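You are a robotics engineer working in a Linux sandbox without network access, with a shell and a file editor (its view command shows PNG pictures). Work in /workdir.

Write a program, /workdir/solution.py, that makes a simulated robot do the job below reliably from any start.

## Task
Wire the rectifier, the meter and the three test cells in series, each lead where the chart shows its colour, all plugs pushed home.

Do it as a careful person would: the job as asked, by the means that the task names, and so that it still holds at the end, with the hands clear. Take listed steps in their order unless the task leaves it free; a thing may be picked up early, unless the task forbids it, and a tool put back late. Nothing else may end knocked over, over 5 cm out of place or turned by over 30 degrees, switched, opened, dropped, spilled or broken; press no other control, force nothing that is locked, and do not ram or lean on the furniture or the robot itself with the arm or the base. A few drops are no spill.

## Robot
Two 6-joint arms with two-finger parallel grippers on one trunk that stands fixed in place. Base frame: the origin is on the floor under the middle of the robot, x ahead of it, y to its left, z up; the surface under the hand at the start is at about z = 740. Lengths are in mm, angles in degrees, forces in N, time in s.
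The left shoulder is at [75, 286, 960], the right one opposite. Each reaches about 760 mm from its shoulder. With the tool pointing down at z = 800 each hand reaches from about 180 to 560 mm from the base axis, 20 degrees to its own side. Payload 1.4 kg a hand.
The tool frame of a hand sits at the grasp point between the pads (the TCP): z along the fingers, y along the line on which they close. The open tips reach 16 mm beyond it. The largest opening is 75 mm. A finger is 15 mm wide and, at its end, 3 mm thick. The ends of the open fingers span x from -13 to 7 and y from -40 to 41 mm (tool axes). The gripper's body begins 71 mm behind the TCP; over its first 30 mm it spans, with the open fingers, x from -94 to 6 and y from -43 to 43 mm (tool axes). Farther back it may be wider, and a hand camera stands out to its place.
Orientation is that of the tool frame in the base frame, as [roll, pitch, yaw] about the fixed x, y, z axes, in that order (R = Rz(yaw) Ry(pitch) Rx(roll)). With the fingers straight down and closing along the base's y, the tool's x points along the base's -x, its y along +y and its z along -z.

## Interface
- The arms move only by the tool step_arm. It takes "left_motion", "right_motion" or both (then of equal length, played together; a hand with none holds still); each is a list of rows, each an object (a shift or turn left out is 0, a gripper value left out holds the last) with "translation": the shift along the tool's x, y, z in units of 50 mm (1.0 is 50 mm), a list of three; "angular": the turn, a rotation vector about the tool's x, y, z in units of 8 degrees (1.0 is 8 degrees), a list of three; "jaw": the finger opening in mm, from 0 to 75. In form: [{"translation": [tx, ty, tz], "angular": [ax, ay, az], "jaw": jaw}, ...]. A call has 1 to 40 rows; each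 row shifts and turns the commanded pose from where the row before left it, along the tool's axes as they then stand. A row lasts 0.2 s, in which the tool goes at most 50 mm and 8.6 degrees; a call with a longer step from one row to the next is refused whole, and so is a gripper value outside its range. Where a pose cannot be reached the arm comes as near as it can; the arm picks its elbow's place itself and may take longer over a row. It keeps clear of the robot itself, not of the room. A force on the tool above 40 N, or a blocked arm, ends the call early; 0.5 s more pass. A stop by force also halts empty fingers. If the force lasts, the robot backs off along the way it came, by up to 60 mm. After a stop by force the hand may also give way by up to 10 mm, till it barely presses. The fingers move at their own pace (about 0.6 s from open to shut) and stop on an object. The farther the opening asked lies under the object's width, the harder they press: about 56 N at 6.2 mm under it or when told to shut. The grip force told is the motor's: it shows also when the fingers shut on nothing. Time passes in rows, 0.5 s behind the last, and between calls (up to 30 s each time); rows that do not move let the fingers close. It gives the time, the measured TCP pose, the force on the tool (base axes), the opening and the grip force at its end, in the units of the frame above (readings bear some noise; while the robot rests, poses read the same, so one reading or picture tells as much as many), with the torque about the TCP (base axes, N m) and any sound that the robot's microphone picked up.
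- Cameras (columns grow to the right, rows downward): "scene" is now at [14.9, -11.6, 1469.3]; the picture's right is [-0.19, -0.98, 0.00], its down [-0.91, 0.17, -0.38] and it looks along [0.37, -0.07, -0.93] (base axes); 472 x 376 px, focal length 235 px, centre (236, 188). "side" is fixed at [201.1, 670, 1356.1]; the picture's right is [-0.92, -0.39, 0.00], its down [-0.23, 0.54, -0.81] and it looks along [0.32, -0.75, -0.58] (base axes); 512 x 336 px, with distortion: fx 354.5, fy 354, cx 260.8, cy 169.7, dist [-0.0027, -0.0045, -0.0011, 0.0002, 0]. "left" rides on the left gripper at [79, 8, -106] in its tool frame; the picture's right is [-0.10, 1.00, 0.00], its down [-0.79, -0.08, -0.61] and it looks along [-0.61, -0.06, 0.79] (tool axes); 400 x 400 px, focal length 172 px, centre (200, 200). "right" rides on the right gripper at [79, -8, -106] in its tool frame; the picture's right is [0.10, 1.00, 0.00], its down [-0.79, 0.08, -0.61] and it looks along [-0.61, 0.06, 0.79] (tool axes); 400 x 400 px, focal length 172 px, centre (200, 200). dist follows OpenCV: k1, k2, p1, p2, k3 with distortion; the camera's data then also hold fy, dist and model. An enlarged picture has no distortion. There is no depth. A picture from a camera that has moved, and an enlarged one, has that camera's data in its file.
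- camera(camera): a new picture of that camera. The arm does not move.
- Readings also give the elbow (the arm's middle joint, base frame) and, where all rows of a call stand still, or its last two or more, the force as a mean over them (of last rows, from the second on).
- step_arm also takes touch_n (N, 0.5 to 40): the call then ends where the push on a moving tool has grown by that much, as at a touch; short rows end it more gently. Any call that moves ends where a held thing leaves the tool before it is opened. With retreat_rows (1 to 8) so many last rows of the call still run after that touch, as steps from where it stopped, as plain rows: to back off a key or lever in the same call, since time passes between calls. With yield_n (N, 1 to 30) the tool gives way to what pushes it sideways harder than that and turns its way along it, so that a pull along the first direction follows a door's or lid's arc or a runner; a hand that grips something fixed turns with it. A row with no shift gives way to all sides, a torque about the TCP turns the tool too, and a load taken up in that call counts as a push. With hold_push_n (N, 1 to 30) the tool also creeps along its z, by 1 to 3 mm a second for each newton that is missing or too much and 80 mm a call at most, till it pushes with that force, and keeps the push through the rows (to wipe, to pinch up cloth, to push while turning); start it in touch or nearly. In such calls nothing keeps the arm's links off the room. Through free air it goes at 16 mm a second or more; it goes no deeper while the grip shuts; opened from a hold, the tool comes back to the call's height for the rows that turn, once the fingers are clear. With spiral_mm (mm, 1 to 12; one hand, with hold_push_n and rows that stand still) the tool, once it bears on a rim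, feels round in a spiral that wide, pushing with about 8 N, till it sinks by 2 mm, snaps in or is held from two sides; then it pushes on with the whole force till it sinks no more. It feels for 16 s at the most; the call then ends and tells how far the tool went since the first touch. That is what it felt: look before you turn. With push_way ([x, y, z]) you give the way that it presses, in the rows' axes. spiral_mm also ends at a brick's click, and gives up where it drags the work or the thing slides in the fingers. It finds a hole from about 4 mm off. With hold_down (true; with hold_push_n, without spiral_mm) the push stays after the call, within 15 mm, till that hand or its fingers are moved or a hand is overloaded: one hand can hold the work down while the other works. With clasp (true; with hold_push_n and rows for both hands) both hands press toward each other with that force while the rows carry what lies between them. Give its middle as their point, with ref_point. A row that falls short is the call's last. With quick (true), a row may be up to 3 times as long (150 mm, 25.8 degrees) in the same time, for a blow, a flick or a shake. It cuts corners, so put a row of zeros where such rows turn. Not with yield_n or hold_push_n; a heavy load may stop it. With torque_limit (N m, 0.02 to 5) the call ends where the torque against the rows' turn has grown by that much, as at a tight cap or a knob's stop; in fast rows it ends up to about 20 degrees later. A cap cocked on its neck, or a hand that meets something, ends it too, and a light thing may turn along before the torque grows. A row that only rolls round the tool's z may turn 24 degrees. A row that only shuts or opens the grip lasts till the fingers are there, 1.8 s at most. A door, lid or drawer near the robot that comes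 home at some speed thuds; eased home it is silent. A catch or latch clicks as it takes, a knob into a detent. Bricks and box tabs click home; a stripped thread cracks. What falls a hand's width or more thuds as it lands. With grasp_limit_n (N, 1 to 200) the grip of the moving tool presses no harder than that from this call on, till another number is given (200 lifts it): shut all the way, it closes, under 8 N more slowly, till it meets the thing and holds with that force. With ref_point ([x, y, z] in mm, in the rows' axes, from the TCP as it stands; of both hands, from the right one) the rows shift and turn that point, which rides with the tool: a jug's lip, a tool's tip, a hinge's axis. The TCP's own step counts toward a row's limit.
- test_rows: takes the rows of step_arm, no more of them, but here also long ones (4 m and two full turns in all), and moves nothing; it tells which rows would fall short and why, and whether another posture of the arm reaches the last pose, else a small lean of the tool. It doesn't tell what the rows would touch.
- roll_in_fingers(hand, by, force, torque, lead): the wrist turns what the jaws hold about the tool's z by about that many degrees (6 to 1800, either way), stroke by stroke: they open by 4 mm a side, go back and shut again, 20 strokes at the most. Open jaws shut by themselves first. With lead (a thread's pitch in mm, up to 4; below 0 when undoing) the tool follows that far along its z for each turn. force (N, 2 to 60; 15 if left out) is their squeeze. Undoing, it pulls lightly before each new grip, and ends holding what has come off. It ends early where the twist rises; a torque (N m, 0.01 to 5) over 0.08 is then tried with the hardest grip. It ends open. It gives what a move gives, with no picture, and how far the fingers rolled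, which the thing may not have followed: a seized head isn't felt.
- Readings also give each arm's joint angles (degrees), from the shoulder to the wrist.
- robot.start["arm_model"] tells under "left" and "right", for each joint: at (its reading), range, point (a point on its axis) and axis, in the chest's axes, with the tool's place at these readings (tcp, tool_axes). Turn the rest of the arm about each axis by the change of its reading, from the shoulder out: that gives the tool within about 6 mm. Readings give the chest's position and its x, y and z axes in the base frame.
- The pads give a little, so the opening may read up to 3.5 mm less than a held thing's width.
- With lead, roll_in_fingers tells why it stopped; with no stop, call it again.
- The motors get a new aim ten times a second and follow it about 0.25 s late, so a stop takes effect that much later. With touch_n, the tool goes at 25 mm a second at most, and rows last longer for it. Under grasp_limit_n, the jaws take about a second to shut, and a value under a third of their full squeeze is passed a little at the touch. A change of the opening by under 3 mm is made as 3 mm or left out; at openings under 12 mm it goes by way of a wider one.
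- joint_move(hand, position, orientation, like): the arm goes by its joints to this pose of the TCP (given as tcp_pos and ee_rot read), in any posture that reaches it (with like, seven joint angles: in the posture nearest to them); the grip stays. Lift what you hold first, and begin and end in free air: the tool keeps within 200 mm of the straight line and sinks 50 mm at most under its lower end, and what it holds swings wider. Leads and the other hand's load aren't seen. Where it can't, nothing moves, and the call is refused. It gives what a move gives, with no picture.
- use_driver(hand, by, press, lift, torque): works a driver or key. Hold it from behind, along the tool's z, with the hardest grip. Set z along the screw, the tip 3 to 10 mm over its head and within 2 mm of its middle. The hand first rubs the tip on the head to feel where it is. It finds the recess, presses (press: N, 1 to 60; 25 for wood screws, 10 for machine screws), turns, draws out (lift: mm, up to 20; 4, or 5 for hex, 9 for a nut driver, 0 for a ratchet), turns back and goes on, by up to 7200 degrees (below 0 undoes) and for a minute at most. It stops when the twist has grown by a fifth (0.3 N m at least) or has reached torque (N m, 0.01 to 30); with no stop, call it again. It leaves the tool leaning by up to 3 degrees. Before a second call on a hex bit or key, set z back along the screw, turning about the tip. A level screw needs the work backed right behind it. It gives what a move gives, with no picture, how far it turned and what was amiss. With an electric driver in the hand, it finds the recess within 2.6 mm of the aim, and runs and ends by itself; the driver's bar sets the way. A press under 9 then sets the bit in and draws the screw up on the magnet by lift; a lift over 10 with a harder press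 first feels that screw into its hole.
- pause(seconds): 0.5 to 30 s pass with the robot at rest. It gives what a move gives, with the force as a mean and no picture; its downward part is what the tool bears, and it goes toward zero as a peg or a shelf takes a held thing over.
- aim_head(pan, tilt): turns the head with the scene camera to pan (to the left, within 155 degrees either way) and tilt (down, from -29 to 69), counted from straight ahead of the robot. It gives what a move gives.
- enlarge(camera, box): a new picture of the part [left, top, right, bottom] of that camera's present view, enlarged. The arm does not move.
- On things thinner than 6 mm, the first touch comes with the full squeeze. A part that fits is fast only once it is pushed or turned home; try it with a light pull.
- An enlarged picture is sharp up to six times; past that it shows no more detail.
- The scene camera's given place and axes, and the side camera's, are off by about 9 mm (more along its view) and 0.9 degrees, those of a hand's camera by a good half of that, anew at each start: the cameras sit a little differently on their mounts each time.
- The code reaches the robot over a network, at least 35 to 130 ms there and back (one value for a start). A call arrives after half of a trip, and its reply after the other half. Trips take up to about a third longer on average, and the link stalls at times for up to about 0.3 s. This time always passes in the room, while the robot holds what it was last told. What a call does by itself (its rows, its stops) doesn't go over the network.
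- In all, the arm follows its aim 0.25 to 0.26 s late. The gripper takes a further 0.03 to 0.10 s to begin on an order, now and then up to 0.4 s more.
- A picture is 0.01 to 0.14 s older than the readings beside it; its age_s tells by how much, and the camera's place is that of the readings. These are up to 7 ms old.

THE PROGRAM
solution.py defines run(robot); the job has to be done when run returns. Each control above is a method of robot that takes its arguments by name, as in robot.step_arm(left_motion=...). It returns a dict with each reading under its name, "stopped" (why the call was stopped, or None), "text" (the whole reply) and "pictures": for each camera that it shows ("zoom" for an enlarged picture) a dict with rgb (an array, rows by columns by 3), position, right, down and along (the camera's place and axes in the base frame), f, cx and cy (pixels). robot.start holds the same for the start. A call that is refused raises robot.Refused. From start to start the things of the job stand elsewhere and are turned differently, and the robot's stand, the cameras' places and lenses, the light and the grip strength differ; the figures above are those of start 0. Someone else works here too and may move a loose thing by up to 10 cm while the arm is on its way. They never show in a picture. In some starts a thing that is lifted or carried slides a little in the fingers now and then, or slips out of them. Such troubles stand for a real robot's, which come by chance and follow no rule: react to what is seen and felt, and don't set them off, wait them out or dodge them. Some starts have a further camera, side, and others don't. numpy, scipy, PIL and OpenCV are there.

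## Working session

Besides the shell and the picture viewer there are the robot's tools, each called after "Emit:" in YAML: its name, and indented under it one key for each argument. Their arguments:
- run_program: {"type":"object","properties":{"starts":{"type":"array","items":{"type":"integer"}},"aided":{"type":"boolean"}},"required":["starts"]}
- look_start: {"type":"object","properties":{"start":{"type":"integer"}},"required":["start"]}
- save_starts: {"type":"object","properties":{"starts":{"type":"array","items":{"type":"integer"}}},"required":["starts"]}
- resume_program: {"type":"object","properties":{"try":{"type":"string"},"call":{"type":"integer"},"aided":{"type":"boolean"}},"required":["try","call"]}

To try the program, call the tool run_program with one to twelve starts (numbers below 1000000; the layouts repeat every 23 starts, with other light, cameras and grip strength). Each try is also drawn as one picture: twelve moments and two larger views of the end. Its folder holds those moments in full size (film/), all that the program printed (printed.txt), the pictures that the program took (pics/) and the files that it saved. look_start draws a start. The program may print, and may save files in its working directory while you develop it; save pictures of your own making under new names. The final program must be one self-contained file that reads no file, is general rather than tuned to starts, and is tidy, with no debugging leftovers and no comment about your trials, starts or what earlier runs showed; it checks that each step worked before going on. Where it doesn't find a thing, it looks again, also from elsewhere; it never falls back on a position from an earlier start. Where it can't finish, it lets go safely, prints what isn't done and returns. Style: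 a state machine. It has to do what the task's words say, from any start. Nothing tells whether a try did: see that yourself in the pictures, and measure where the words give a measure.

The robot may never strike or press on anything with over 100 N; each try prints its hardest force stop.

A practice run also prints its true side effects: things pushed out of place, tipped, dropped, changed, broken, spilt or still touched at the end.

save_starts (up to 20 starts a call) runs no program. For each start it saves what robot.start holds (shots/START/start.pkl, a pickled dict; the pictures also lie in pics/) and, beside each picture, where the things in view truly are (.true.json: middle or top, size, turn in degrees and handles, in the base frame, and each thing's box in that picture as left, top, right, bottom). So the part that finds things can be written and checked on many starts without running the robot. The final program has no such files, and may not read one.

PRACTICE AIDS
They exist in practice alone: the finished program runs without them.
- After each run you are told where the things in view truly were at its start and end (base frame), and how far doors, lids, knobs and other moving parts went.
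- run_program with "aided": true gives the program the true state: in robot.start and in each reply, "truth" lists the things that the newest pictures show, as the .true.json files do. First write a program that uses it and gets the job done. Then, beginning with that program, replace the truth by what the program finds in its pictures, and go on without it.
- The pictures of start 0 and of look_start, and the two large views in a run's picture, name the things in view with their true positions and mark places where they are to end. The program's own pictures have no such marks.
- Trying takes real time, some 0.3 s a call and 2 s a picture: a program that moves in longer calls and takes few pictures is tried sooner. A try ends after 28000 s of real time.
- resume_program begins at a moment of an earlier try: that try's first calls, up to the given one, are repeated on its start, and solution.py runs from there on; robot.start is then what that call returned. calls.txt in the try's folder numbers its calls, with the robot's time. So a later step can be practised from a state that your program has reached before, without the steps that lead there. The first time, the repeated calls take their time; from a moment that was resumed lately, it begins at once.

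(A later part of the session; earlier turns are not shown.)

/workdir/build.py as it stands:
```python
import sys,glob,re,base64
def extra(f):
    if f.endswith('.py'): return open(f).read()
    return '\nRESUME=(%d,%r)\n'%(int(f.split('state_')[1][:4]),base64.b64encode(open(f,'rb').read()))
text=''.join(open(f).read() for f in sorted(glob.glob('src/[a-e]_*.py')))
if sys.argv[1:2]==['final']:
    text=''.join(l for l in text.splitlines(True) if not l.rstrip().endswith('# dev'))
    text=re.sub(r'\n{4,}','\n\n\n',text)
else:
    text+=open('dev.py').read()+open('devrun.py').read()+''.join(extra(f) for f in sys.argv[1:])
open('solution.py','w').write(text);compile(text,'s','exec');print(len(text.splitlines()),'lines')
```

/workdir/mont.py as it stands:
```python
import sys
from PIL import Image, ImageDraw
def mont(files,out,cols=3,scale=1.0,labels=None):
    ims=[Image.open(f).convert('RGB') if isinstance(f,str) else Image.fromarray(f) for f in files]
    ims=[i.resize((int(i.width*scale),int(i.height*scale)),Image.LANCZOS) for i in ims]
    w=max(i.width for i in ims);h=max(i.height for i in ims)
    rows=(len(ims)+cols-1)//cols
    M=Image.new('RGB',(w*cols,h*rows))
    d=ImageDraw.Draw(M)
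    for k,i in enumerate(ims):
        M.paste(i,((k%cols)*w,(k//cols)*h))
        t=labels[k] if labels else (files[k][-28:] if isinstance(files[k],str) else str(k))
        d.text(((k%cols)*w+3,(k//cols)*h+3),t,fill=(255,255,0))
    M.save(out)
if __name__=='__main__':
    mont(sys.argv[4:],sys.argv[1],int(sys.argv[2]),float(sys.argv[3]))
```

```bash
cd /workdir && cat src/e_job.py; cat dev.py devrun.py lg.sh
```

```text
# ---------------------------------------------------------------------------------- the job

HEAD_AIMS = ((-8, 56), (-8, 50), (0, 60), (-16, 56))
MOST_MOVES, MOST_SETBACKS = 45, 5
PARK_ALONG = 790.0
CARRY_Z = TABLE_Z + 95
PROBE_FORCE, HOME_FORCES = 9.0, (19.0, 22.0, 22.0, 24.0)
SEARCH = ((0, 0), (0, 0), (0, 1.8), (0, -1.8), (1.8, 0), (-1.8, 0), (0, 3.2), (0, -3.2))  # (right, up)


class State(Enum):
    PREPARE = auto()
    FIND_ROW = auto()
    CALIBRATE = auto()
    READ_CHART = auto()
    SURVEY = auto()
    PLAN = auto()
    PICK = auto()
    CARRY = auto()
    INSERT = auto()
    PUSH_HOME = auto()
    LAY_DOWN = auto()
    RECOVER = auto()
    FINISH = auto()
    DONE = auto()


class Job:
    """The state machine. Each state's method does one step, checks it and names the next state."""

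    def __init__(self, robot):
        self.robot = robot
        self.state = State.PREPARE
        self.hands = [Hand(robot, name) for name in ("left", "right")]
        self.head_turns = 0
        self.head = None
        self.head_error = Pose(np.zeros(3), np.eye(3))
        self.row = self.wiring = self.planner = self.bench = None
        self.used, self.snapped = set(), set()
        self.moves = []
        self.moves_made = self.setbacks = 0

    def run(self):
        while self.state is not State.DONE:
            dev_state(self)  # dev
            try:
                self.state = getattr(self, self.state.name.lower())()
            except (Trouble, self.robot.Refused) as trouble:
                log("TROUBLE", self.state.name, trouble)  # dev
                self.setbacks += 1
                if self.state is State.FINISH:
                    return
                self.state = State.FINISH if self.setbacks > MOST_SETBACKS else State.RECOVER

    # ------------------------------------------------------------------------------ states

    def prepare(self):
        """Parks the hands and finds where their cameras sit, by the look of the fingers."""
        for hand in self.hands:
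            hand.travel(Pose(np.array([300.0, 300 * hand.side, TABLE_Z + 190]), tool_axes(0, 0)))
            shots = []
            for opening in (60, 20):
                hand.set_jaw(opening)
                shots.append((hand.look(box=[140, 130, 260, 250]), hand.opening))
            shift = find_camera_shift(shots)
            if shift is None:
                raise Trouble(f"the {hand.name} camera does not show its fingers")
            hand.camera_shift = hand.camera_shift + shift
            self.park(hand)
        return State.FIND_ROW

    def find_row(self):
        """Finds the sockets with the head camera."""
        self.turn_head()
        seen = self.row_from_head(Row(np.array([520.0, 260.0, SOCKET_Z]), 0.0))
        self.row = Row(seen.start + (SOCKET_Z - seen.point(ROW_MIDDLE)[2]) * UP, seen.yaw)
        self.row.start[2] = SOCKET_Z
        return State.CALIBRATE

    def calibrate(self):
        """Looks at the sockets from many poses, which tells the arms' offsets and the row's true place."""
        seen_row, sightings = self.row, []
        middle = self.row.measure(np.zeros(3))[0]
        spans = ((20.0, min(middle + 20, 300.0)), (SOCKET_SPACING[-1] - 20, middle + 40))
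        for hand, span in zip(self.hands, spans):
            for stations in (((-150, 830, 38, 0),), ((-115, 900, 20, 15), (-75, 797, 38, 0))):
                for along, (depth, z, tilt, yaw) in itertools.product(np.linspace(*span, 3), stations):
                    pose = Pose(self.row.point(along, depth, z), tool_axes(self.row.yaw - hand.side * yaw, tilt))
                    if hand.reaches(pose):
                        hand.travel(pose, height=z + 30 if sightings and sightings[-1].hand is hand else TRAVEL_Z, jaw=75)
                        sightings += self.sight(hand, along)
                span = span[::-1]
                if sightings:
                    self.row, misses = calibrate(self.hands, sightings, seen_row)
            self.park(hand)
            if sum(seen.hand is hand and np.median(miss) < 3 for seen, miss in zip(sightings, misses)) < 5:
                raise Trouble(f"the {hand.name} camera did not find the sockets")
        self.align_head()
        return State.READ_CHART

    def read_chart(self):
        corners = [self.row.point(along, 190, TABLE_Z + rise) for along in (0, 2 * ROW_MIDDLE) for rise in (120, 420)]
        self.wiring = read_wiring(self.look_from_head(corners), self.row)
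        if self.wiring is None:
            raise Trouble("the chart cannot be read")
        self.planner = Planner(self.hands, self.row, self.wiring)
        return State.SURVEY

    def survey(self):
        """Looks over the bench with the hands out of the way, and checks the seated plugs."""
        for hand in self.hands:
            self.park(hand)
        self.bench = Bench(self.bench_views(self.row), self.row, self.wiring, self.used)
        return State.PLAN

    def plan(self):
        if len(self.bench.filled) == len(SOCKET_NAMES) or self.moves_made >= MOST_MOVES:
            return State.FINISH
        self.moves = self.planner.choose(self.bench)
        if not self.moves:
            self.turn_head()
            raise Trouble("no loose plug is both in sight and in reach")
        self.moves_made += 1
        return State.PICK

    def pick(self):
        """Grips the plug of each move. None is lifted till all are held."""
        for move in self.moves:
            try:
                self.grasp(move)
            except Trouble:
                self.planner.failures.append(move)
                raise
        return State.CARRY

    def carry(self):
        move = self.moves[0]
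        hand = move.hand
        axes = tool_axes(self.row.yaw, hand.grip.tilt)
        lifted = hand.pose.raised_to(CARRY_Z)
        if move.rest_to:
            hanging, *lowering = laying_out(self.row, move, axes)
            hand.move(lifted, lifting(self.row, lifted, axes), hanging)
            self.robot.pause(seconds=2)
            self.check_hold(hand)
            hand.move(*lowering, pace=15.0)
        else:
            depth = LAY_DEPTH if move.socket is None else -30
            ahead = self.tip_at(hand, self.row.point(move.along, depth))
            hand.move(lifted, ahead.raised_to(CARRY_Z), ahead, pace=25.0)
        self.check_hold(hand)
        return State.LAY_DOWN if move.socket is None else State.INSERT

    def insert(self):
        """Lines the pin up with its hole and feels it in; after a miss, aims anew."""
        hand, socket = self.moves[0].hand, self.moves[0].socket
        hand.heard_snap = False
        for right, up in SEARCH:
            hole = self.line_up(hand, socket, right * self.row.rightward + up * UP)
            if self.enters(hand, hole):
                self.used.add(socket)
                self.snapped.discard(socket)
                return State.PUSH_HOME
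        raise Trouble(f"the {hand.grip.colour} plug does not go into {SOCKET_NAMES[socket]}")

    def push_home(self):
        """Pushes ever harder till the plug snaps in, with a new grip before each further push."""
        hand, socket = self.moves[0].hand, self.moves[0].socket
        seat = hand.pose.shifted(4 * self.row.inward)
        try:
            for tries, force in enumerate(HOME_FORCES):
                if hand.heard_snap:
                    break
                if tries > 1:
                    self.grip_anew(hand)
                hand.press(seat, self.row.inward, np.r_[np.linspace(8, force, 4), np.linspace(force, 0, 6)])
                log(" push", force, hand.tip - self.row.holes()[socket], hand.opening, hand.heard_snap)  # dev
        finally:
            self.let_go(hand)
        if hand.heard_snap:
            self.snapped.add(socket)
        return self.next_move()

    def lay_down(self):
        move = self.moves[0]
        self.put_down(move.hand, move.along)
        return self.next_move()

    def recover(self):
        """Puts down what is held, and starts again from the last thing known for sure."""
        self.moves = []
        self.free_hands()
        return State.PREPARE if self.planner is None else State.SURVEY

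    def finish(self):
        home = self.snapped & self.bench.filled if self.bench else set()
        missing = [name for socket, name in enumerate(SOCKET_NAMES) if socket not in home]
        print("No plug is home in: " + ", ".join(missing) if missing else "All plugs are home, as the chart shows them.")
        self.free_hands()
        return State.DONE

    def next_move(self):
        self.moves.pop(0)
        return State.CARRY if self.moves else State.SURVEY

    # ------------------------------------------------------------------------------ looking

    def turn_head(self):
        pan, tilt = HEAD_AIMS[self.head_turns % len(HEAD_AIMS)]
        self.head_turns += 1
        self.robot.aim_head(pan=pan, tilt=tilt)
        self.head = View(self.robot.camera(camera="scene")["pictures"]["scene"])

    def look_from_head(self, points):
        reply = self.robot.enlarge(camera="scene", box=zoom_box(self.head.camera @ self.head_error, self.head.lens, points))
        view = View(reply["pictures"]["zoom"])
        view.camera = view.camera @ self.head_error
        dev_look(None, reply, view)  # dev
        return view

    def bench_views(self, row, margin=25):
        borders = np.linspace(*BENCH_ALONG, 4)
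        return [self.look_from_head([row.point(along, depth, z) for along in (left - margin, right + margin)
                                     for depth, z in ((BENCH_DEPTH[0] - margin, TABLE_Z), (margin, SOCKET_Z))])
                for left, right in zip(borders, borders[1:])]

    def row_from_head(self, guess):
        seen = find_row(self.bench_views(guess, 70), guess)
        if seen is None:
            raise Trouble("the head camera does not show the sockets")
        return seen

    def align_head(self):
        """Corrects the head camera's place so that it sees the row where the hands found it."""
        seen_from = self.row_from_head(self.row).frame().inverse() @ self.head.camera @ self.head_error
        self.head_error = self.head.camera.inverse() @ self.row.frame() @ seen_from

    def sight(self, hand, along):
        near = np.flatnonzero(np.abs(SOCKET_SPACING - along) < 215)
        view = hand.look([self.row.point(SOCKET_SPACING[k] + side, 0, SOCKET_Z + side) for k in near for side in (-45, 45)])
        found, rays = sight_sockets([view], self.row, near, (-15, 15), np.arange(-5e-4, 5.5e-4, 1e-4), (45, 45))
        DUMP.append(("sight", hand.name, hand.readings, hand.mount.place + hand.camera_shift, found, rays @ view.tool.axes))  # dev
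        return [Sighting(hand, hand.readings, found, rays @ view.tool.axes)] if len(found) >= 3 else []

    def refind(self, hand, plug, reach, turn):
        """Finds a plug again with the hand camera."""
        plug = replace(plug, middle=np.r_[plug.middle[:2], hand.floor + LYING_HEIGHT])
        half = np.array([22 + reach, 42 + reach])
        view = hand.look(plug.middle + (half * [[1, 1], [1, -1], [-1, 1], [-1, -1]]) @ plug.frame.axes.T[[1, 0]])
        dev_view("refind", view, hand, plug)  # dev
        sheet = Sheet([view], plug.middle, bearing(plug.yaw - 90), -bearing(plug.yaw), 2 * half, 0.5)
        found = PlugFinder(sheet, plug.colour, 0.7).fit(plug, reach, turn, pull=0.001)
        snap("plug", sheet, text="%.2f" % found.score, polys=plug_polys(sheet, found))  # dev
        log(" refind", "shift", (found.middle - plug.middle) @ plug.frame.axes, "yaw", wrapped(found.yaw - plug.yaw), "score", found.score, dev_truth(found.colour, found.frame))  # dev
        if found.score < LEAST_SCORE:
            raise Trouble(f"the {plug.colour} plug is not where it was")
        return found

    def look_at_tip(self, hand, around):
        offsets = np.array([[-around, -around], [around, around], [-around, around], [around, -around]])
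        return hand.look(hand.tip + offsets @ [self.row.rightward, UP])

    def check_hold(self, hand):
        if not 8.0 < hand.opening < 12.8:
            raise Trouble(f"the {hand.name} hand does not hold a plug by its body ({hand.opening} mm)")

    # ------------------------------------------------------------------------------ handling

    def park(self, hand):
        """Takes a hand out of the head camera's way; the right one keeps off the wall by the bench."""
        y = 460.0 * hand.side if hand.side > 0 or self.row is None else self.row.point(PARK_ALONG)[1]
        pose = Pose(np.array([260.0, y, TABLE_Z + 260]), tool_axes(0, 0))
        if np.linalg.norm(hand.pose.place - pose.place) > 30:
            hand.travel(pose)

    def tip_at(self, hand, point):
        """The tool's pose that has the held plug level, square to the panels, with its tip here."""
        axes = tool_axes(self.row.yaw, hand.grip.tilt)
        return Pose(point - axes @ hand.grip.tip, axes)

    def touch_down(self, hand, pose):
        """Lowers the hand onto the table near this pose. Gives the table's height as felt."""
        for below in (5, 9, 13):
            target = pose.shifted(-below * UP)
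            hand.move(target, pace=2.5, touching=True)
            log(" touch", below, "above target", hand.pose.place - target.place, "floor", hand.pose.place[2] - FINGER_DROP)  # dev
            if hand.pose.place[2] > target.place[2] + 2.2:
                DUMP.append(("floor", hand.name, hand.readings))  # dev
                return hand.pose.place[2] - FINGER_DROP
        raise Trouble(f"the {hand.name} hand does not feel the table")

    def grasp(self, move):
        """Closes in on a plug under the hand camera's guidance, and grips it with the fingers on the table."""
        hand, plug = move.hand, move.plug
        hand.travel(holding(plug, move.tilt, move.skew).shifted(HOVER * UP), jaw=50)
        plug = self.refind(hand, plug, 24, 18)
        above = holding(plug, move.tilt, move.skew).shifted(36 * UP)
        hand.move(above, jaw=move.opening, pace=20.0)
        hand.settle(above, 2.0)
        plug = self.refind(hand, plug, 6, 6)
        pose = holding(plug, move.tilt, move.skew)
        hand.settle(pose.shifted(14 * UP), 1.5)
        floor = self.touch_down(hand, pose)
        log(" off", (pose.place - hand.pose.place) @ plug.frame.axes)  # dev
        if floor > hand.floor + 5.5:
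            hand.floor += 1.5
            raise Trouble(f"the {hand.name} hand came down on something")
        hand.floor = (hand.floor + floor) / 2
        hand.move(hand.pose.shifted(-1.0 * UP), pace=10.0, touching=True)
        hand.set_jaw(0)
        tool = hand.pose
        pinch = np.r_[plug.point(PINCH)[:2], floor + LYING_HEIGHT]
        hand.grip = Grip(plug.colour, tool.local(pinch + PINCH * bearing(plug.yaw + move.skew)) * [1, 0, 1], tool.tilt)
        log(" grip", hand.grip, hand.opening)  # dev
        self.check_hold(hand)

    def line_up(self, hand, socket, bias):
        """Measures the grip, and brings the tip just before the hole. Gives the point to push at."""
        inward, hole = self.row.inward, self.row.holes()[socket]
        hand.settle(self.tip_at(hand, hole - 18 * inward - 12 * UP), 2.0, hand.grip.tip)
        self.check_hold(hand)
        view = self.look_at_tip(hand, 34)
        dev_view("grip", view, hand)  # dev
        grip, score = fit_grip(view, hand.grip)
        log(" fit_grip", hand.grip.frame.local(grip.tip), "tilt", hand.grip.tilt, grip.tilt, "score", score, dev_truth(grip.colour, view.tool @ grip.frame))  # dev
        if score < 0.4 or not 30 < grip.tilt < 48:
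            raise Trouble(f"the {grip.colour} plug sits badly in the fingers")
        hand.grip = grip
        for reach in (8, 3, 2, 2):
            seen = find_hole(view, grip, hole, self.row.yaw, SOCKET_DISCS[socket], reach)
            log(" hole", None if seen is None else seen - hole, "tip", hand.tip - hole, dev_truth(grip.colour, view.tool @ grip.frame))  # dev
            hole = hole if seen is None else seen
            if np.linalg.norm(np.cross(hole + bias - hand.tip, inward)) < 1.0:
                break
            hand.settle(self.tip_at(hand, hole + bias - 8 * inward), 0.9, grip.tip)
            view = self.look_at_tip(hand, 20)
            dev_view("near", view, hand)  # dev
        return hole + bias

    def enters(self, hand, hole):
        """Pushes the pin lightly at a hole. True if it sinks in or sticks; else it is drawn back."""
        inward = self.row.inward

        def depth():
            return (hand.tip - hole) @ inward

        hand.move(self.tip_at(hand, hole + 6 * inward), pace=2.5, touching=True)
        touched = depth()
        log(" approach", hand.tip - hole)  # dev
        hand.press(self.tip_at(hand, hole + (touched + 5) * inward), inward, np.linspace(3, PROBE_FORCE, 3))
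        log(" probe", hand.tip - hole, "gain", depth() - touched, hand.opening)  # dev
        if depth() - touched / 2 > 8 or hand.heard_snap:
            return True
        hand.press(self.tip_at(hand, hole + depth() * inward), inward, (5, 0))
        hand.move(self.tip_at(hand, hole + (touched - 10) * inward), pace=5.0, touching=True)
        log(" back", hand.tip - hole)  # dev
        return depth() > touched - 4

    def grip_anew(self, hand):
        """Takes a plug that stands in a socket farther back, in case the fingers meet the panel."""
        hand.set_jaw(16)
        back = hand.pose.shifted(-5 * self.row.inward)
        hand.move(back, pace=5.0, touching=True)
        hand.set_jaw(0)

    def let_go(self, hand):
        """Takes the load off, opens the fingers and draws them out backward."""
        hand.grip = None
        hand.move(hand.pose.shifted(-1 * self.row.inward), pace=8.0, touching=True)
        hand.set_jaw(26)
        here = hand.pose
        hand.move(here.shifted(-45 * here.axes[:, 2]), pace=15.0)

    def put_down(self, hand, along):
        pose = self.tip_at(hand, self.row.point(along, LAY_DEPTH, hand.floor + LYING_HEIGHT))
        hand.settle(pose.shifted(15 * UP), 3.0)
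        hand.move(pose.shifted(-3 * UP), pace=2.5, touching=True)
        hand.set_jaw(26)
        hand.grip = None
        hand.move(hand.pose.shifted(50 * UP), pace=15.0)

    def free_hands(self):
        """Lays down the plugs that are still held, lifts the hands off and parks them."""
        for hand in self.hands:
            if hand.grip and hand.opening > 2 and hand.pose.place[2] > hand.floor + FINGER_DROP + 10:
                along = self.row.measure(hand.tip)[0]
                hand.move(self.tip_at(hand, self.row.point(along, LAY_DEPTH, hand.tip[2])), pace=15.0)
                self.put_down(hand, along)
            hand.grip = None
            hand.set_jaw(30)
            self.park(hand)


def run(robot):
    Job(robot).run()
# ---- dev helpers
import pickle, time, os
np.set_printoptions(precision=2, suppress=True, linewidth=220)
FIT=[];VERBOSE=False; LOG=[None]; SNAPS=[]
def fmt(a):
    if isinstance(a,(float,np.floating)): return '%.2f'%a
    return str(a)
def log(*a):
    if LOG[0] is not False: print(*[fmt(x) for x in a],file=LOG[0])
def snap(tag,sheet,circles=(),text='',polys=()):
    im=np.clip(sheet.rgb,0,255);im=(255*(im/max(60,np.percentile(im,99.5))).clip(0,1)**.8).astype(np.uint8).copy()
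    im[sheet.clear==0]=im[sheet.clear==0]*0.6+np.array([40,0,40])
    k=240/max(im.shape[:2]) if max(im.shape[:2])<500 else 1
    im=cv2.resize(im,None,fx=k,fy=k)
    for c,r in circles: cv2.circle(im,tuple(np.int32(((np.asarray(c)+.5)*k-.5)*16)),int(r*k*16),(0,255,255),1,cv2.LINE_AA,4)
    for p in polys: cv2.polylines(im,[cv2.convexHull(np.int32(((p+.5)*k-.5)*16))],True,(0,255,255),1,cv2.LINE_AA,4)
    cv2.putText(im,'%d %s %s'%(len(SNAPS),tag,text),(2,12),0,.4,(255,255,0),1)
    SNAPS.append((tag,im))
def plug_polys(sheet,plug):
    f=Pose(plug.point(0),np.c_[bearing(plug.yaw),bearing(plug.yaw+90),UP])
    return [sheet.cell(f.world(p)) for p in plug_rings()[:2]]

# ---- dev run hooks
MOVES=True; SEATS=True; TRUTH=[[]]; T0=[time.time(),0.0]; LOOKS=[]; DUMP=[]
def dev_time(): return 'real %.0f sim %.0f snap %d'%(time.time()-T0[0],T0[1],len(SNAPS))
def dev_reply(hand,reply):
    T0[1]=reply['time']
    heard=[l for l in reply['text'].split('\n') if 'heard' in l]
    if heard or reply['stopped']: log('  !!',hand.name,heard,reply['stopped'])
    if 'short' in reply['text']: log('TEXT',reply['text'][reply['text'].find('right_elbow'):].replace('\n',' / '))
def dev_look(hand,reply,view):
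    if reply.get('truth'): TRUTH[0]=reply['truth']
def dev_view(tag,view,hand,plug=None):
    g=hand.grip or Grip(plug.colour,plug.middle,plug.yaw)
    DUMP.append(("view",tag,hand.name,dict(rgb=view.rgb.astype(np.uint8),clear=view.clear>0,camera=(view.camera.place,view.camera.axes),tool=(view.tool.place,view.tool.axes),focal=view.focal,centre=view.centre),(g.colour,g.tip,g.tilt),TRUTH[0]))
def dev_truth(colour,frame):
    ps=[t for t in TRUTH[0] if t['name']==colour+' plug']
    if not ps: return ''
    c=frame.world([-28,0,0]);t=min(ps,key=lambda t:np.linalg.norm(np.array(t['centre'])-c))
    yaw=np.degrees(np.arctan2(frame.axes[1,0],frame.axes[0,0]))
    return '| true-est %s dyaw %.0f tilt %s estpitch %.0f'%(np.round(np.array(t['centre'])-c,1),wrapped(t['yaw']+90-yaw),t['tilt'],np.degrees(np.arcsin(frame.axes[2,0])))
_snap=snap
def snap(*a,**k):
    _snap(*a,**k);tag,im=SNAPS[-1]
    cv2.imwrite('s%03d_%s.jpg'%(len(SNAPS)-1,tag),im[...,::-1],[cv2.IMWRITE_JPEG_QUALITY,88]);SNAPS[-1]=(tag,None)
import io,base64,zlib,copy
RESUME=None; HOOK=None
class Counting:
    def __init__(s,robot,n=0): s._r=robot;s.n=n;s.start=robot.start;s.Refused=robot.Refused
    def __getattr__(s,name):
        f=getattr(s._r,name)
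        def call(**k):
            s.n+=1;s.last=f(**k);return s.last
        return call
class P(pickle.Pickler):
    def persistent_id(s,o):
        if isinstance(o,Counting): return ('robot',)
        if isinstance(o,State): return ('state',o.name)
        if isinstance(o,type) and globals().get(o.__name__) is o and o.__module__==Job.__module__: return ('class',o.__name__)
        if isinstance(o,np.ndarray) and o.size>20000: return ('big',o.shape)
class U(pickle.Unpickler):
    def persistent_load(s,p):
        return s.robot if p[0]=='robot' else State[p[1]] if p[0]=='state' else globals()[p[1]] if p[0]=='class' else np.zeros(p[1],np.float32)
def dev_state(job):
    log('==',job.state.name,'call',job.robot.n,dev_time())
    if job.state.name in('SURVEY','PICK','INSERT','CARRY','RECOVER'):
        b=io.BytesIO();P(b).dump(job);open('state_%04d_%s.pkl'%(job.robot.n,job.state.name),'wb').write(zlib.compress(b.getvalue()))
    if HOOK: HOOK(job)
def run(robot):
    LOG[0]=open('log.txt','w',buffering=1);T0[0]=time.time()
    try:
        if RESUME:
            u=U(io.BytesIO(zlib.decompress(base64.b64decode(RESUME[1]))));u.robot=Counting(robot,RESUME[0]);job=u.load();job.setbacks=0
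            for h in job.hands: h.__dict__={**HAND_DEFAULTS,**h.__dict__}
        else: job=Job(Counting(robot))
        job.run()
    except Exception:
        import traceback;log(traceback.format_exc());raise
    finally: pickle.dump((DUMP,robot.start.get('arm_model'),robot.start.get('truth')),open('dump.pkl','wb'))
    log('END',dev_time())
HAND_DEFAULTS={'heard_snap':False}
#!/bin/bash
# brief log
grep -E "^(plan|TROUBLE|END|Trace|bench|  !!|  rebase|TEXT)|Error" $1/log.txt | cut -c1-${2:-200}
```

```bash
cd /workdir && python3 build.py
```

```text
1528 lines
```

Emit:
run_program:
  starts: [0,1,3,9]
  aided: true

```text
start 0: the program ran to its end; ended at 981 s after 689 calls; force stops 0; side effects: none; picture: runs/021_start0/film.png
truly, at the start (base frame, mm): red lead middle [322.0, 43.0, 743.0]; red plug middle [408.0, 66.0, 746.0], turned -101.0 degrees; red plug middle [392.0, -12.0, 746.0], turned -101.0 degrees; yellow lead middle [328.0, 192.0, 743.0]; yellow plug middle [413.0, 220.0, 746.0], turned -98.0 degrees; yellow plug middle [401.0, 141.0, 746.0], turned -98.0 degrees; green lead middle [252.0, -296.0, 743.0]; green plug middle [310.0, -228.0, 746.0], turned -66.0 degrees; green plug middle [342.0, -301.0, 746.0], turned -66.0 degrees; blue lead middle [344.0, -92.0, 743.0]; blue plug middle [426.0, -57.0, 746.0], turned -94.0 degrees; blue plug middle [422.0, -137.0, 746.0], turned -94.0 degrees; black lead middle [200.0, -76.0, 633.0]; black plug middle [313.0, -400.0, 746.0], turned -117.0 degrees; black plug middle [301.0, 259.0, 746.0], turned -56.0 degrees
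truly, at the end (base frame, mm): red lead middle [403.0, 160.0, 765.0]; red plug middle [480.0, 215.0, 780.0], turned -89.0 degrees; red plug middle [479.0, 110.0, 780.0], turned -90.0 degrees; yellow lead middle [403.0, -5.0, 769.0]; yellow plug middle [480.0, 50.0, 780.0], turned -90.0 degrees; yellow plug middle [480.0, -60.0, 780.0], turned -90.0 degrees; green lead middle [402.0, -157.0, 768.0]; green plug middle [480.0, -120.0, 780.0], turned -91.0 degrees; green plug middle [480.0, -200.0, 780.0], turned -90.0 degrees; blue lead middle [402.0, -300.0, 767.0]; blue plug middle [480.0, -260.0, 780.0], turned -90.0 degrees; blue plug middle [480.0, -340.0, 780.0], turned -90.0 degrees; black lead middle [288.0, -49.0, 754.0]; black plug middle [480.0, -400.0, 780.0], turned -91.0 degrees; black plug middle [480.0, 285.0, 780.0], turned -90.0 degrees
All plugs are home, as the chart shows them.

start 1: the program ran to its end; ended at 894 s after 624 calls; force stops 0; side effects: none; picture: runs/021_start1/film.png
truly, at the start (base frame, mm): red lead middle [348.0, 6.0, 743.0]; red plug middle [438.0, 2.0, 746.0], turned -119.0 degrees; red plug middle [399.0, -68.0, 746.0], turned -119.0 degrees; yellow lead middle [351.0, 142.0, 743.0]; yellow plug middle [440.0, 152.0, 746.0], turned -110.0 degrees; yellow plug middle [412.0, 76.0, 746.0], turned -110.0 degrees; green lead middle [271.0, -402.0, 743.0]; green plug middle [322.0, -329.0, 746.0], turned -61.0 degrees; green plug middle [361.0, -399.0, 746.0], turned -62.0 degrees; blue lead middle [307.0, -232.0, 743.0]; blue plug middle [389.0, -196.0, 746.0], turned -93.0 degrees; blue plug middle [385.0, -276.0, 746.0], turned -93.0 degrees; black lead middle [185.0, -68.0, 620.0]; black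 plug middle [253.0, -425.0, 746.0], turned -131.0 degrees; black plug middle [291.0, 266.0, 746.0], turned -61.0 degrees
truly, at the end (base frame, mm): red lead middle [402.0, 112.0, 770.0]; red plug middle [480.0, 165.0, 780.0], turned -90.0 degrees; red plug middle [480.0, 60.0, 780.0], turned -90.0 degrees; yellow lead middle [404.0, -57.0, 766.0]; yellow plug middle [480.0, 0.0, 780.0], turned -90.0 degrees; yellow plug middle [480.0, -110.0, 780.0], turned -90.0 degrees; green lead middle [402.0, -209.0, 767.0]; green plug middle [480.0, -170.0, 780.0], turned -90.0 degrees; green plug middle [480.0, -250.0, 780.0], turned -91.0 degrees; blue lead middle [402.0, -350.0, 767.0]; blue plug middle [480.0, -310.0, 780.0], turned -90.0 degrees; blue plug middle [480.0, -390.0, 780.0], turned -90.0 degrees; black lead middle [323.0, -132.0, 752.0]; black plug middle [480.0, -450.0, 780.0], turned -90.0 degrees; black plug middle [480.0, 235.0, 780.0], turned -90.0 degrees
All plugs are home, as the chart shows them.

start 3: the program ran to its end; ended at 849 s after 631 calls; force stops 0; side effects: none; picture: runs/021_start3/film.png
truly, at the start (base frame, mm): red lead middle [379.0, 87.0, 744.0]; red plug middle [467.0, 110.0, 746.0], turned -102.0 degrees; red plug middle [449.0, 31.0, 746.0], turned -102.0 degrees; yellow lead middle [392.0, 104.0, 743.0]; yellow plug middle [471.0, 146.0, 746.0], turned -89.0 degrees; yellow plug middle [473.0, 66.0, 746.0], turned -88.0 degrees; green lead middle [317.0, -331.0, 743.0]; green plug middle [385.0, -273.0, 746.0], turned -76.0 degrees; green plug middle [404.0, -351.0, 746.0], turned -76.0 degrees; blue lead middle [375.0, -173.0, 743.0]; blue plug middle [460.0, -142.0, 746.0], turned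 -97.0 degrees; blue plug middle [450.0, -222.0, 746.0], turned -97.0 degrees; black lead middle [243.0, -67.0, 634.0]; black plug middle [376.0, -386.0, 746.0], turned -104.0 degrees; black plug middle [324.0, 283.0, 746.0], turned -61.0 degrees
truly, at the end (base frame, mm): red lead middle [453.0, 113.0, 770.0]; red plug middle [530.0, 165.0, 780.0], turned -90.0 degrees; red plug middle [530.0, 60.0, 780.0], turned -90.0 degrees; yellow lead middle [371.0, 325.0, 743.0]; yellow plug middle [450.0, 357.0, 746.0], turned -95.0 degrees; yellow plug middle [452.0, 289.0, 746.0], turned -89.0 degrees; green lead middle [451.0, -209.0, 770.0]; green plug middle [530.0, -170.0, 780.0], turned -90.0 degrees; green plug middle [530.0, -250.0, 780.0], turned -90.0 degrees; blue lead middle [452.0, -347.0, 765.0]; blue plug middle [529.0, -310.0, 780.0], turned -90.0 degrees; blue plug middle [530.0, -390.0, 780.0], turned -91.0 degrees; black lead middle [358.0, -116.0, 752.0]; black plug middle [530.0, -450.0, 780.0], turned -91.0 degrees; black plug middle [530.0, 235.0, 780.0], turned -90.0 degrees
No plug is home in: meter OUT, cell A +

start 9: the program ran to its end; ended at 1110 s after 806 calls; force stops 0; side effects: none; picture: runs/021_start9/film.png
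truly, at the start (base frame, mm): red lead middle [419.0, 21.0, 743.0]; red plug middle [500.0, 54.0, 746.0], turned -92.0 degrees; red plug middle [498.0, -26.0, 746.0], turned -92.0 degrees; yellow lead middle [396.0, 284.0, 743.0]; yellow plug middle [485.0, 295.0, 746.0], turned -110.0 degrees; yellow plug middle [458.0, 219.0, 746.0], turned -110.0 degrees; green lead middle [391.0, -215.0, 743.0]; green plug middle [474.0, -184.0, 746.0], turned -97.0 degrees; green plug middle [465.0, -264.0, 746.0], turned -97.0 degrees; blue lead middle [314.0, -72.0, 743.0]; blue plug middle [379.0, -15.0, 746.0], turned -79.0 degrees; blue plug middle [404.0, -90.0, 746.0], turned -76.0 degrees; black lead middle [278.0, -7.0, 714.0]; black plug middle [478.0, -337.0, 746.0], turned -85.0 degrees; black plug middle [378.0, 367.0, 746.0], turned -72.0 degrees
truly, at the end (base frame, mm): red lead middle [454.0, 215.0, 766.0]; red plug middle [530.0, 265.0, 780.0], turned -89.0 degrees; red plug middle [530.0, 160.0, 780.0], turned -90.0 degrees; yellow lead middle [453.0, 45.0, 768.0]; yellow plug middle [530.0, 100.0, 780.0], turned -90.0 degrees; yellow plug middle [530.0, -10.0, 780.0], turned -90.0 degrees; green lead middle [451.0, -110.0, 769.0]; green plug middle [530.0, -70.0, 780.0], turned -90.0 degrees; green plug middle [530.0, -150.0, 780.0], turned -90.0 degrees; blue lead middle [452.0, -247.0, 765.0]; blue plug middle [530.0, -210.0, 780.0], turned -90.0 degrees; blue plug middle [530.0, -290.0, 780.0], turned -90.0 degrees; black lead middle [344.0, -5.0, 749.0]; black plug middle [530.0, -350.0, 780.0], turned -90.0 degrees; black plug middle [530.0, 335.0, 780.0], turned -90.0 degrees
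All plugs are home, as the chart shows them.
```

```bash
cd /workdir && cp -r src src_v021; for s in 0 1 3 9; do echo "--- $s"; ./lg.sh runs/021_start$s 170 | grep -v "heard: snap" | grep -v '^bench'; done
```

```text
--- 0
plan right blue [342. -69.] -4 -> 735.00 None rest 1 cost 2.22 tilt 38.00 skew 0 jaw 30.00
plan right green [ 587. -154.] 22 -> 485.00 6 rest -1 cost 0.11 tilt 38.00 skew 0 jaw 30.00
  rebase right [-0.96  0.77 -1.89  0.87 -0.75 -0.37]
  !! right [] stopped in row 9 (right hand): the arm was blocked; the commanded pose is now the measured one
  rebase right [-0.01 -0.23 -0.14  4.22 -0.74  0.84]
  rebase right [-0.07  0.01 -0.94  1.66 -0.6   0.14]
plan right green [382. -73.] 22 -> 405.00 5 rest 1 cost 0.00 tilt 38.00 skew 0 jaw 30.00
  rebase right [-0.99  1.51  0.46 -1.19  0.06 -1.66]
  rebase right [ 0.4  -1.89  1.29  0.19 -0.16  0.23]
  rebase right [ 0.48 -1.45  2.72 -0.21 -0.81  0.58]
plan right green [492. -78.] -21 -> 485.00 6 rest 0 cost 1.14 tilt 38.00 skew 0 jaw 30.00
  rebase right [-2.11  0.54  1.47 -2.43 -0.15 -2.81]
  rebase right [ 0.29 -1.21  2.1  -0.36 -1.28  0.33]
plan right blue [ 731. -101.] -4 -> 545.00 7 rest 1 cost 0.00 tilt 38.00 skew 0 jaw 30.00
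  rebase right [-0.15  1.32  0.35 -1.7   0.01  0.  ]
  rebase right [ 1.44  0.65 -1.2   0.16 -0.01  1.87]
plan right blue [636. -82.] -28 -> 625.00 8 rest 0 cost 0.68 tilt 38.00 skew 0 jaw 30.00
  rebase right [-0.26 -1.33  2.31 -0.83 -0.49 -0.23]
plan left red [218. -88.] -12 -> -140.00 None rest 1 cost 2.67 tilt 38.00 skew 0 jaw 30.00
plan left yellow [ 64. -83.] -9 -> 235.00 3 rest 1 cost 0.00 tilt 38.00 skew 0 jaw 30.00
  rebase left [ 0.47 -1.76  2.93 -1.3   0.42  0.81]
  rebase left [ 0.64  1.7  -2.24  1.1   0.96  0.28]
plan right black [ 683. -182.] -28 -> 685.00 9 rest 0 cost 2.25 tilt 38.00 skew -24 jaw 30.00
plan right yellow [328. -76.] -26 -> 345.00 4 rest 0 cost 0.23 tilt 38.00 skew 0 jaw 30.00
  rebase right [-0.73 -0.2   3.55 -2.57  1.79 -1.22]
  rebase right [ 1.19  2.52  0.49 -1.11 -0.96  1.17]
plan right black [ 683. -182.] -28 -> 685.00 9 rest 0 cost 2.25 tilt 38.00 skew -24 jaw 30.00
plan left red [-64. -92.] 8 -> 175.00 2 rest -1 cost 0.00 tilt 38.00 skew 0 jaw 30.00
  rebase left [ 1.11  0.43 -0.01 -0.62  0.63  1.6 ]
  rebase left [-0.64  1.18 -2.16  1.42  0.18 -0.4 ]
plan left red [ 86. -77.] 14 -> 70.00 1 rest 0 cost 0.00 tilt 38.00 skew 0 jaw 30.00
  rebase left [ 0.94  1.15  0.13 -1.52  0.65  0.26]
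  rebase left [-0.52  1.63 -1.98  1.19  0.29 -0.58]
plan left black [  28. -194.] 32 -> 0.00 0 rest 0 cost 2.25 tilt 38.00 skew 24 jaw 30.00
plan right black [ 683. -182.] -28 -> 685.00 9 rest 0 cost 2.25 tilt 38.00 skew -24 jaw 30.00
  rebase left [ 1.21  0.31 -0.48  0.44  1.82  1.4 ]
  rebase right [-0.17 -3.24  2.2   0.31  0.54 -0.68]
  rebase right [-0.11 -1.36 -0.59  2.35  0.08  0.17]
  rebase right [-0.14  2.28 -0.66 -1.24 -0.53 -0.33]
END real 1373 sim 981 snap 113
--- 1
plan left black [ -29. -205.] 27 -> 0.00 0 rest 0 cost 6.25 tilt 38.00 skew 40 jaw 30.00
plan right black [ 659. -241.] -44 -> 685.00 9 rest 0 cost 6.93 tilt 38.00 skew -40 jaw 30.00
  !! left [] stopped in row 10 (left hand): the arm was blocked; the commanded pose is now the measured one
plan right blue [ 431. -106.] -4 -> 760.00 None rest 1 cost 1.75 tilt 38.00 skew 0 jaw 30.00
plan right green [ 563. -158.] 32 -> 405.00 5 rest 1 cost 0.00 tilt 38.00 skew 0 jaw 30.00
plan right green [486. -65.] -16 -> 485.00 6 rest 0 cost 1.14 tilt 38.00 skew 0 jaw 30.00
  !! right [] stopped in row 10 (right hand): the arm was blocked; the commanded pose is now the measured one
  !! right [] stopped in row 10 (right hand): the arm was blocked; the commanded pose is now the measured one
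plan right blue [759. -96.] -2 -> 545.00 7 rest 1 cost 0.45 tilt 38.00 skew 0 jaw 30.00
plan right blue [644. -89.] -36 -> 625.00 8 rest 0 cost 1.48 tilt 38.00 skew 0 jaw 30.00
plan left yellow [ 82. -54.] -21 -> -140.00 None rest 1 cost 4.86 tilt 38.00 skew 0 jaw 30.00
  rebase left [ 0.07  1.04 -1.93  0.82  0.47 -0.54]
plan left red [231. -57.] -30 -> 70.00 1 rest 1 cost 3.64 tilt 38.00 skew 12 jaw 30.00
  rebase left [ 0.93  0.74 -1.91  1.01 -0.23  1.49]
  rebase left [-1.11  1.53 -2.47  1.1   0.73 -1.27]
plan left red [172. -88.] -36 -> 175.00 2 rest 0 cost 1.93 tilt 38.00 skew 0 jaw 30.00
  rebase left [ 1.65  1.24 -1.45 -0.13  0.93  1.46]
  rebase left [-1.97  2.33 -3.14  1.66  0.29 -1.84]
plan left yellow [-137.  -88.] -3 -> 194.94 None rest 1 cost 21.22 tilt 42.00 skew 0 jaw 30.00
  rebase left [ 0.43  1.53 -1.4   0.89  0.43  0.27]
  rebase left [-2.7   0.06 -0.49  1.14 -1.55 -2.31]
plan right yellow [269. -92.] -2 -> 345.00 4 rest -1 cost 0.00 tilt 38.00 skew 0 jaw 30.00
plan right yellow [246. -84.] 26 -> 235.00 3 rest 0 cost 1.73 tilt 38.00 skew 0 jaw 30.00
END real 1323 sim 894 snap 113
--- 3
plan left black [ -46. -221.] 28 -> 0.00 0 rest 0 cost 0.00 tilt 38.00 skew 0 jaw 30.00
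plan right black [ 620. -170.] -15 -> 685.00 9 rest 0 cost 0.00 tilt 38.00 skew 0 jaw 30.00
plan right blue [456. -95.] -8 -> 817.00 None rest -1 cost 2.56 tilt 42.00 skew 0 jaw 30.00
plan right green [ 509. -161.] 12 -> 405.00 5 rest 1 cost 0.00 tilt 38.00 skew 0 jaw 30.00
plan right green [490. -73.] -22 -> 485.00 6 rest 0 cost 0.00 tilt 38.00 skew 0 jaw 30.00
plan right blue [739. -93.] -6 -> 545.00 7 rest 1 cost 0.00 tilt 38.00 skew 0 jaw 30.00
  !! right [] stopped in row 10 (right hand): the arm was blocked; the commanded pose is now the measured one
plan right blue [634. -82.] -16 -> 625.00 8 rest 0 cost 0.00 tilt 38.00 skew 0 jaw 30.00
  !! right [] stopped in row 10 (right hand): the arm was blocked; the commanded pose is now the measured one
  rebase right [ 0.14  1.15 -1.76  0.77  0.82 -0.14]
plan left yellow [169. -72.] 3 -> -58.00 None rest -1 cost 4.30 tilt 38.00 skew 0 jaw 30.00
  rebase left [ 0.14 -0.91  1.63 -0.74 -0.17  0.28]
  rebase left [ 0.32  2.25 -3.14  1.52 -0.15  0.02]
  rebase left [ 0.23  0.09  1.56 -1.45  0.76  0.55]
  rebase left [ 0.45  1.62 -0.99 -0.18  0.54  0.31]
plan left red [151. -96.] -20 -> 70.00 1 rest 1 cost 0.11 tilt 38.00 skew 0 jaw 30.00
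  rebase left [ 0.38  2.09 -3.69  1.6  -0.2   0.43]
  rebase left [-1.    1.87 -2.41  1.62 -0.15 -1.22]
plan left red [172. -78.] -30 -> 175.00 2 rest 0 cost 0.91 tilt 38.00 skew 0 jaw 30.00
  rebase left [ 1.01  1.33 -0.16 -0.71  1.98  0.08]
  rebase left [-1.68  3.3  -2.7   0.59 -1.19 -1.89]
TROUBLE PLAN no loose plug is both in sight and in reach
TROUBLE PLAN no loose plug is both in sight and in reach
TROUBLE PLAN no loose plug is both in sight and in reach
TROUBLE PLAN no loose plug is both in sight and in reach
TROUBLE PLAN no loose plug is both in sight and in reach
TROUBLE PLAN no loose plug is both in sight and in reach
END real 1223 sim 849 snap 110
--- 9
plan right blue [ 426. -141.] 14 -> 817.00 None rest -1 cost 1.61 tilt 38.00 skew 0 jaw 30.00
plan right green [599. -80.] -8 -> 485.00 6 rest -1 cost 0.23 tilt 38.00 skew 0 jaw 30.00
  !! right [] stopped in row 10 (right hand): the arm was blocked; the commanded pose is now the measured one
  rebase right [-0.09  1.3  -1.51  0.56  1.2  -0.57]
plan right green [384. -74.] 27 -> 405.00 5 rest 0 cost 0.23 tilt 38.00 skew 0 jaw 30.00
plan right blue [ 735. -114.] 4 -> 545.00 7 rest 1 cost 0.57 tilt 38.00 skew 0 jaw 30.00
  !! right [] stopped in row 10 (right hand): the arm was blocked; the commanded pose is now the measured one
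  !! right [] stopped in row 10 (right hand): the arm was blocked; the commanded pose is now the measured one
plan right blue [636. -73.] -14 -> 625.00 8 rest 0 cost 0.00 tilt 38.00 skew 0 jaw 30.00
plan left red [281. -46.] -3 -> -165.00 None rest 1 cost 2.99 tilt 38.00 skew 0 jaw 30.00
plan left yellow [ 39. -60.] -21 -> 235.00 3 rest 1 cost 1.14 tilt 42.00 skew 0 jaw 30.00
  rebase left [-0.26 -1.47  2.26 -1.24 -0.28  0.08]
plan right yellow [328. -78.] -27 -> 345.00 4 rest 0 cost 3.02 tilt 38.00 skew 0 jaw 30.00
  rebase right [-0.2   1.44 -1.97  1.09  1.09 -0.69]
plan left red [ -95. -101.] 6 -> 175.00 2 rest -1 cost 1.70 tilt 38.00 skew 0 jaw 30.00
plan left black [ -32. -167.] 16 -> 0.00 0 rest 0 cost 0.00 tilt 38.00 skew 0 jaw 30.00
plan right black [672. -67.] 4 -> 685.00 9 rest 0 cost 0.00 tilt 38.00 skew 0 jaw 30.00
  !! left [] stopped in row 10 (left hand): the arm was blocked; the commanded pose is now the measured one
  !! left [] stopped in row 10 (left hand): the arm was blocked; the commanded pose is now the measured one
  rebase left [ 0.15 -0.08  0.09  2.02 -0.04  0.29]
TROUBLE INSERT the black plug does not go into rectifier -
  rebase right [-1.12 -1.09  1.72  0.34 -0.25 -1.08]
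plan left red [ 90. -67.] 12 -> 70.00 1 rest 0 cost 2.05 tilt 38.00 skew 0 jaw 30.00
plan left black [ -5. -94.] -4 -> 0.00 0 rest 0 cost 0.23 tilt 38.00 skew 0 jaw 30.00
plan right black [670. -67.] 3 -> 685.00 9 rest 0 cost 0.00 tilt 38.00 skew 0 jaw 30.00
  rebase right [ 0.21  1.26 -1.84  0.56  1.13 -0.4 ]
  !! left [] stopped in row 10 (left hand): the arm was blocked; the commanded pose is now the measured one
  rebase right [-0.23 -1.39  1.86  0.35 -1.23  0.27]
END real 1686 sim 1110 snap 145
```

View /workdir/runs/021_start0/film.png

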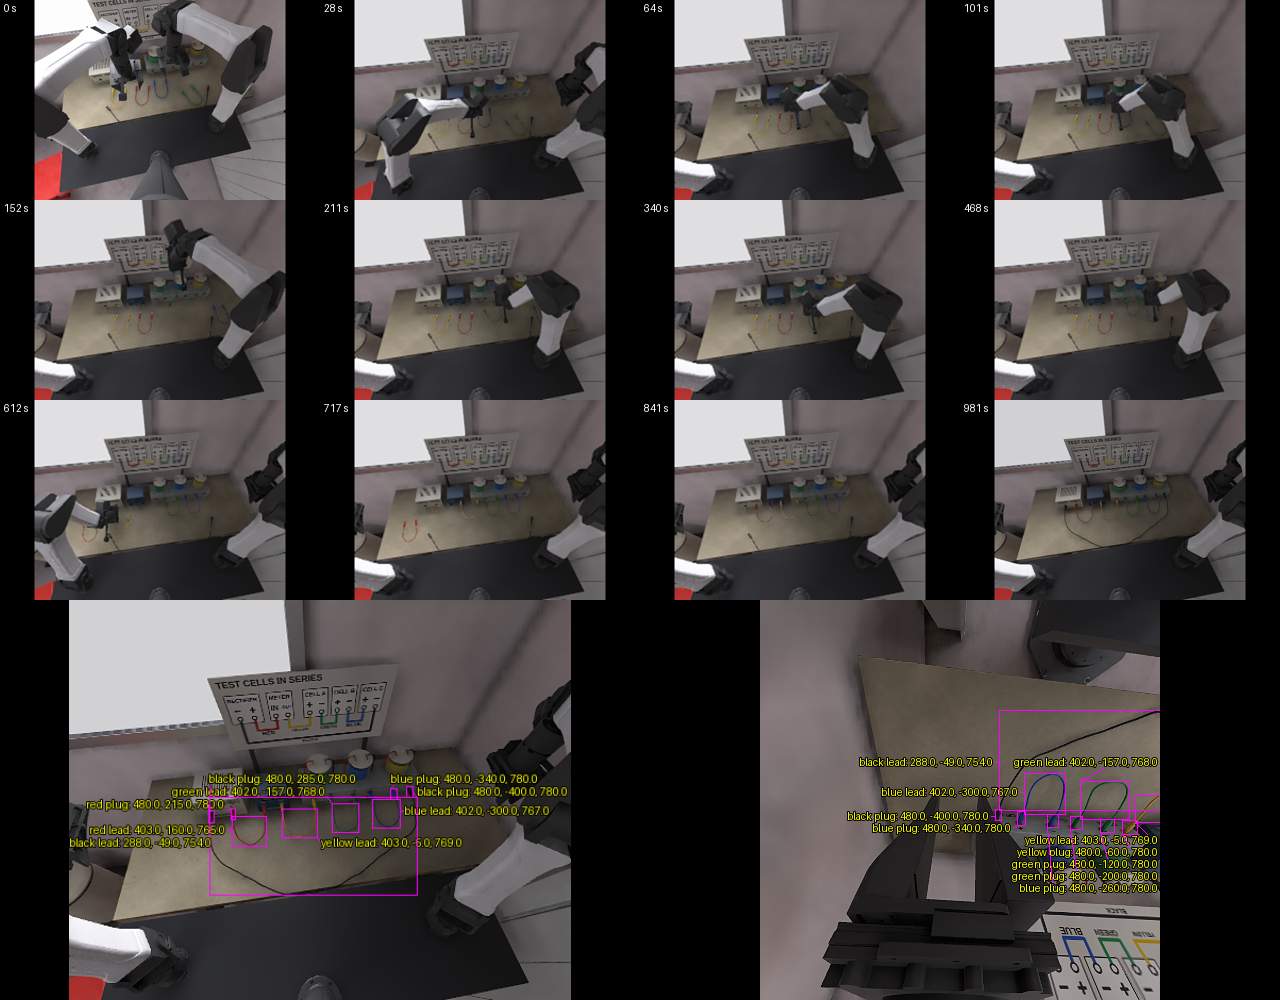

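```bash
cd /workdir && grep -E "^(bench|TROUBLE| seat|  test)" runs/021_start3/log.txt | tail -n 32 | cut -c1-220; ls runs/021_start3/*bench.jpg | tail -7; python3 mont.py v/a.png 1 1 $(ls runs/021_start3/*bench.jpg | tail -7 | head -3)
```

```text
bench unseen set() ('yellow', [-54, -95], 0, 0.83) ('yellow', [-123, -97], -4, 0.83)
TROUBLE PLAN no loose plug is both in sight and in reach
 seat 0 0.80 -0.49 18.49
 seat 1 0.78 1.78 18.49
 seat 2 0.88 1.94 16.38
 seat 5 0.81 1.65 18.33
 seat 6 0.78 1.68 15.09
 seat 7 0.86 1.65 17.89
 seat 8 0.85 1.49 15.80
 seat 9 0.82 2.68 18.45
bench unseen set() ('yellow', [-120, -95], -4, 0.82) ('yellow', [-51, -93], 0, 0.82)
TROUBLE PLAN no loose plug is both in sight and in reach
 seat 0 0.81 -2.53 17.95
 seat 1 0.77 -0.40 18.08
 seat 2 0.89 -0.18 15.86
 seat 5 0.82 -0.35 17.40
 seat 6 0.81 -0.47 14.25
 seat 7 0.86 -0.47 16.90
 seat 8 0.87 0.09 14.78
 seat 9 0.85 -2.12 16.82
bench unseen set() ('yellow', [-54, -93], 0, 0.83) ('yellow', [-122, -96], -4, 0.83)
TROUBLE PLAN no loose plug is both in sight and in reach
 seat 0 0.79 -4.25 19.24
 seat 1 0.78 -2.15 19.19
 seat 2 0.88 -1.61 17.05
 seat 5 0.81 -1.48 18.67
 seat 6 0.80 -1.50 15.38
 seat 7 0.86 -1.55 17.84
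 seat 8 0.86 -1.06 15.68
 seat 9 0.86 -3.24 17.41
bench unseen set() ('yellow', [-56, -92], 0, 0.83) ('yellow', [-125, -94], -4, 0.83)
TROUBLE PLAN no loose plug is both in sight and in reach
runs/021_start3/s098_bench.jpg
runs/021_start3/s104_bench.jpg
runs/021_start3/s105_bench.jpg
runs/021_start3/s106_bench.jpg
runs/021_start3/s107_bench.jpg
runs/021_start3/s108_bench.jpg
runs/021_start3/s109_bench.jpg
```

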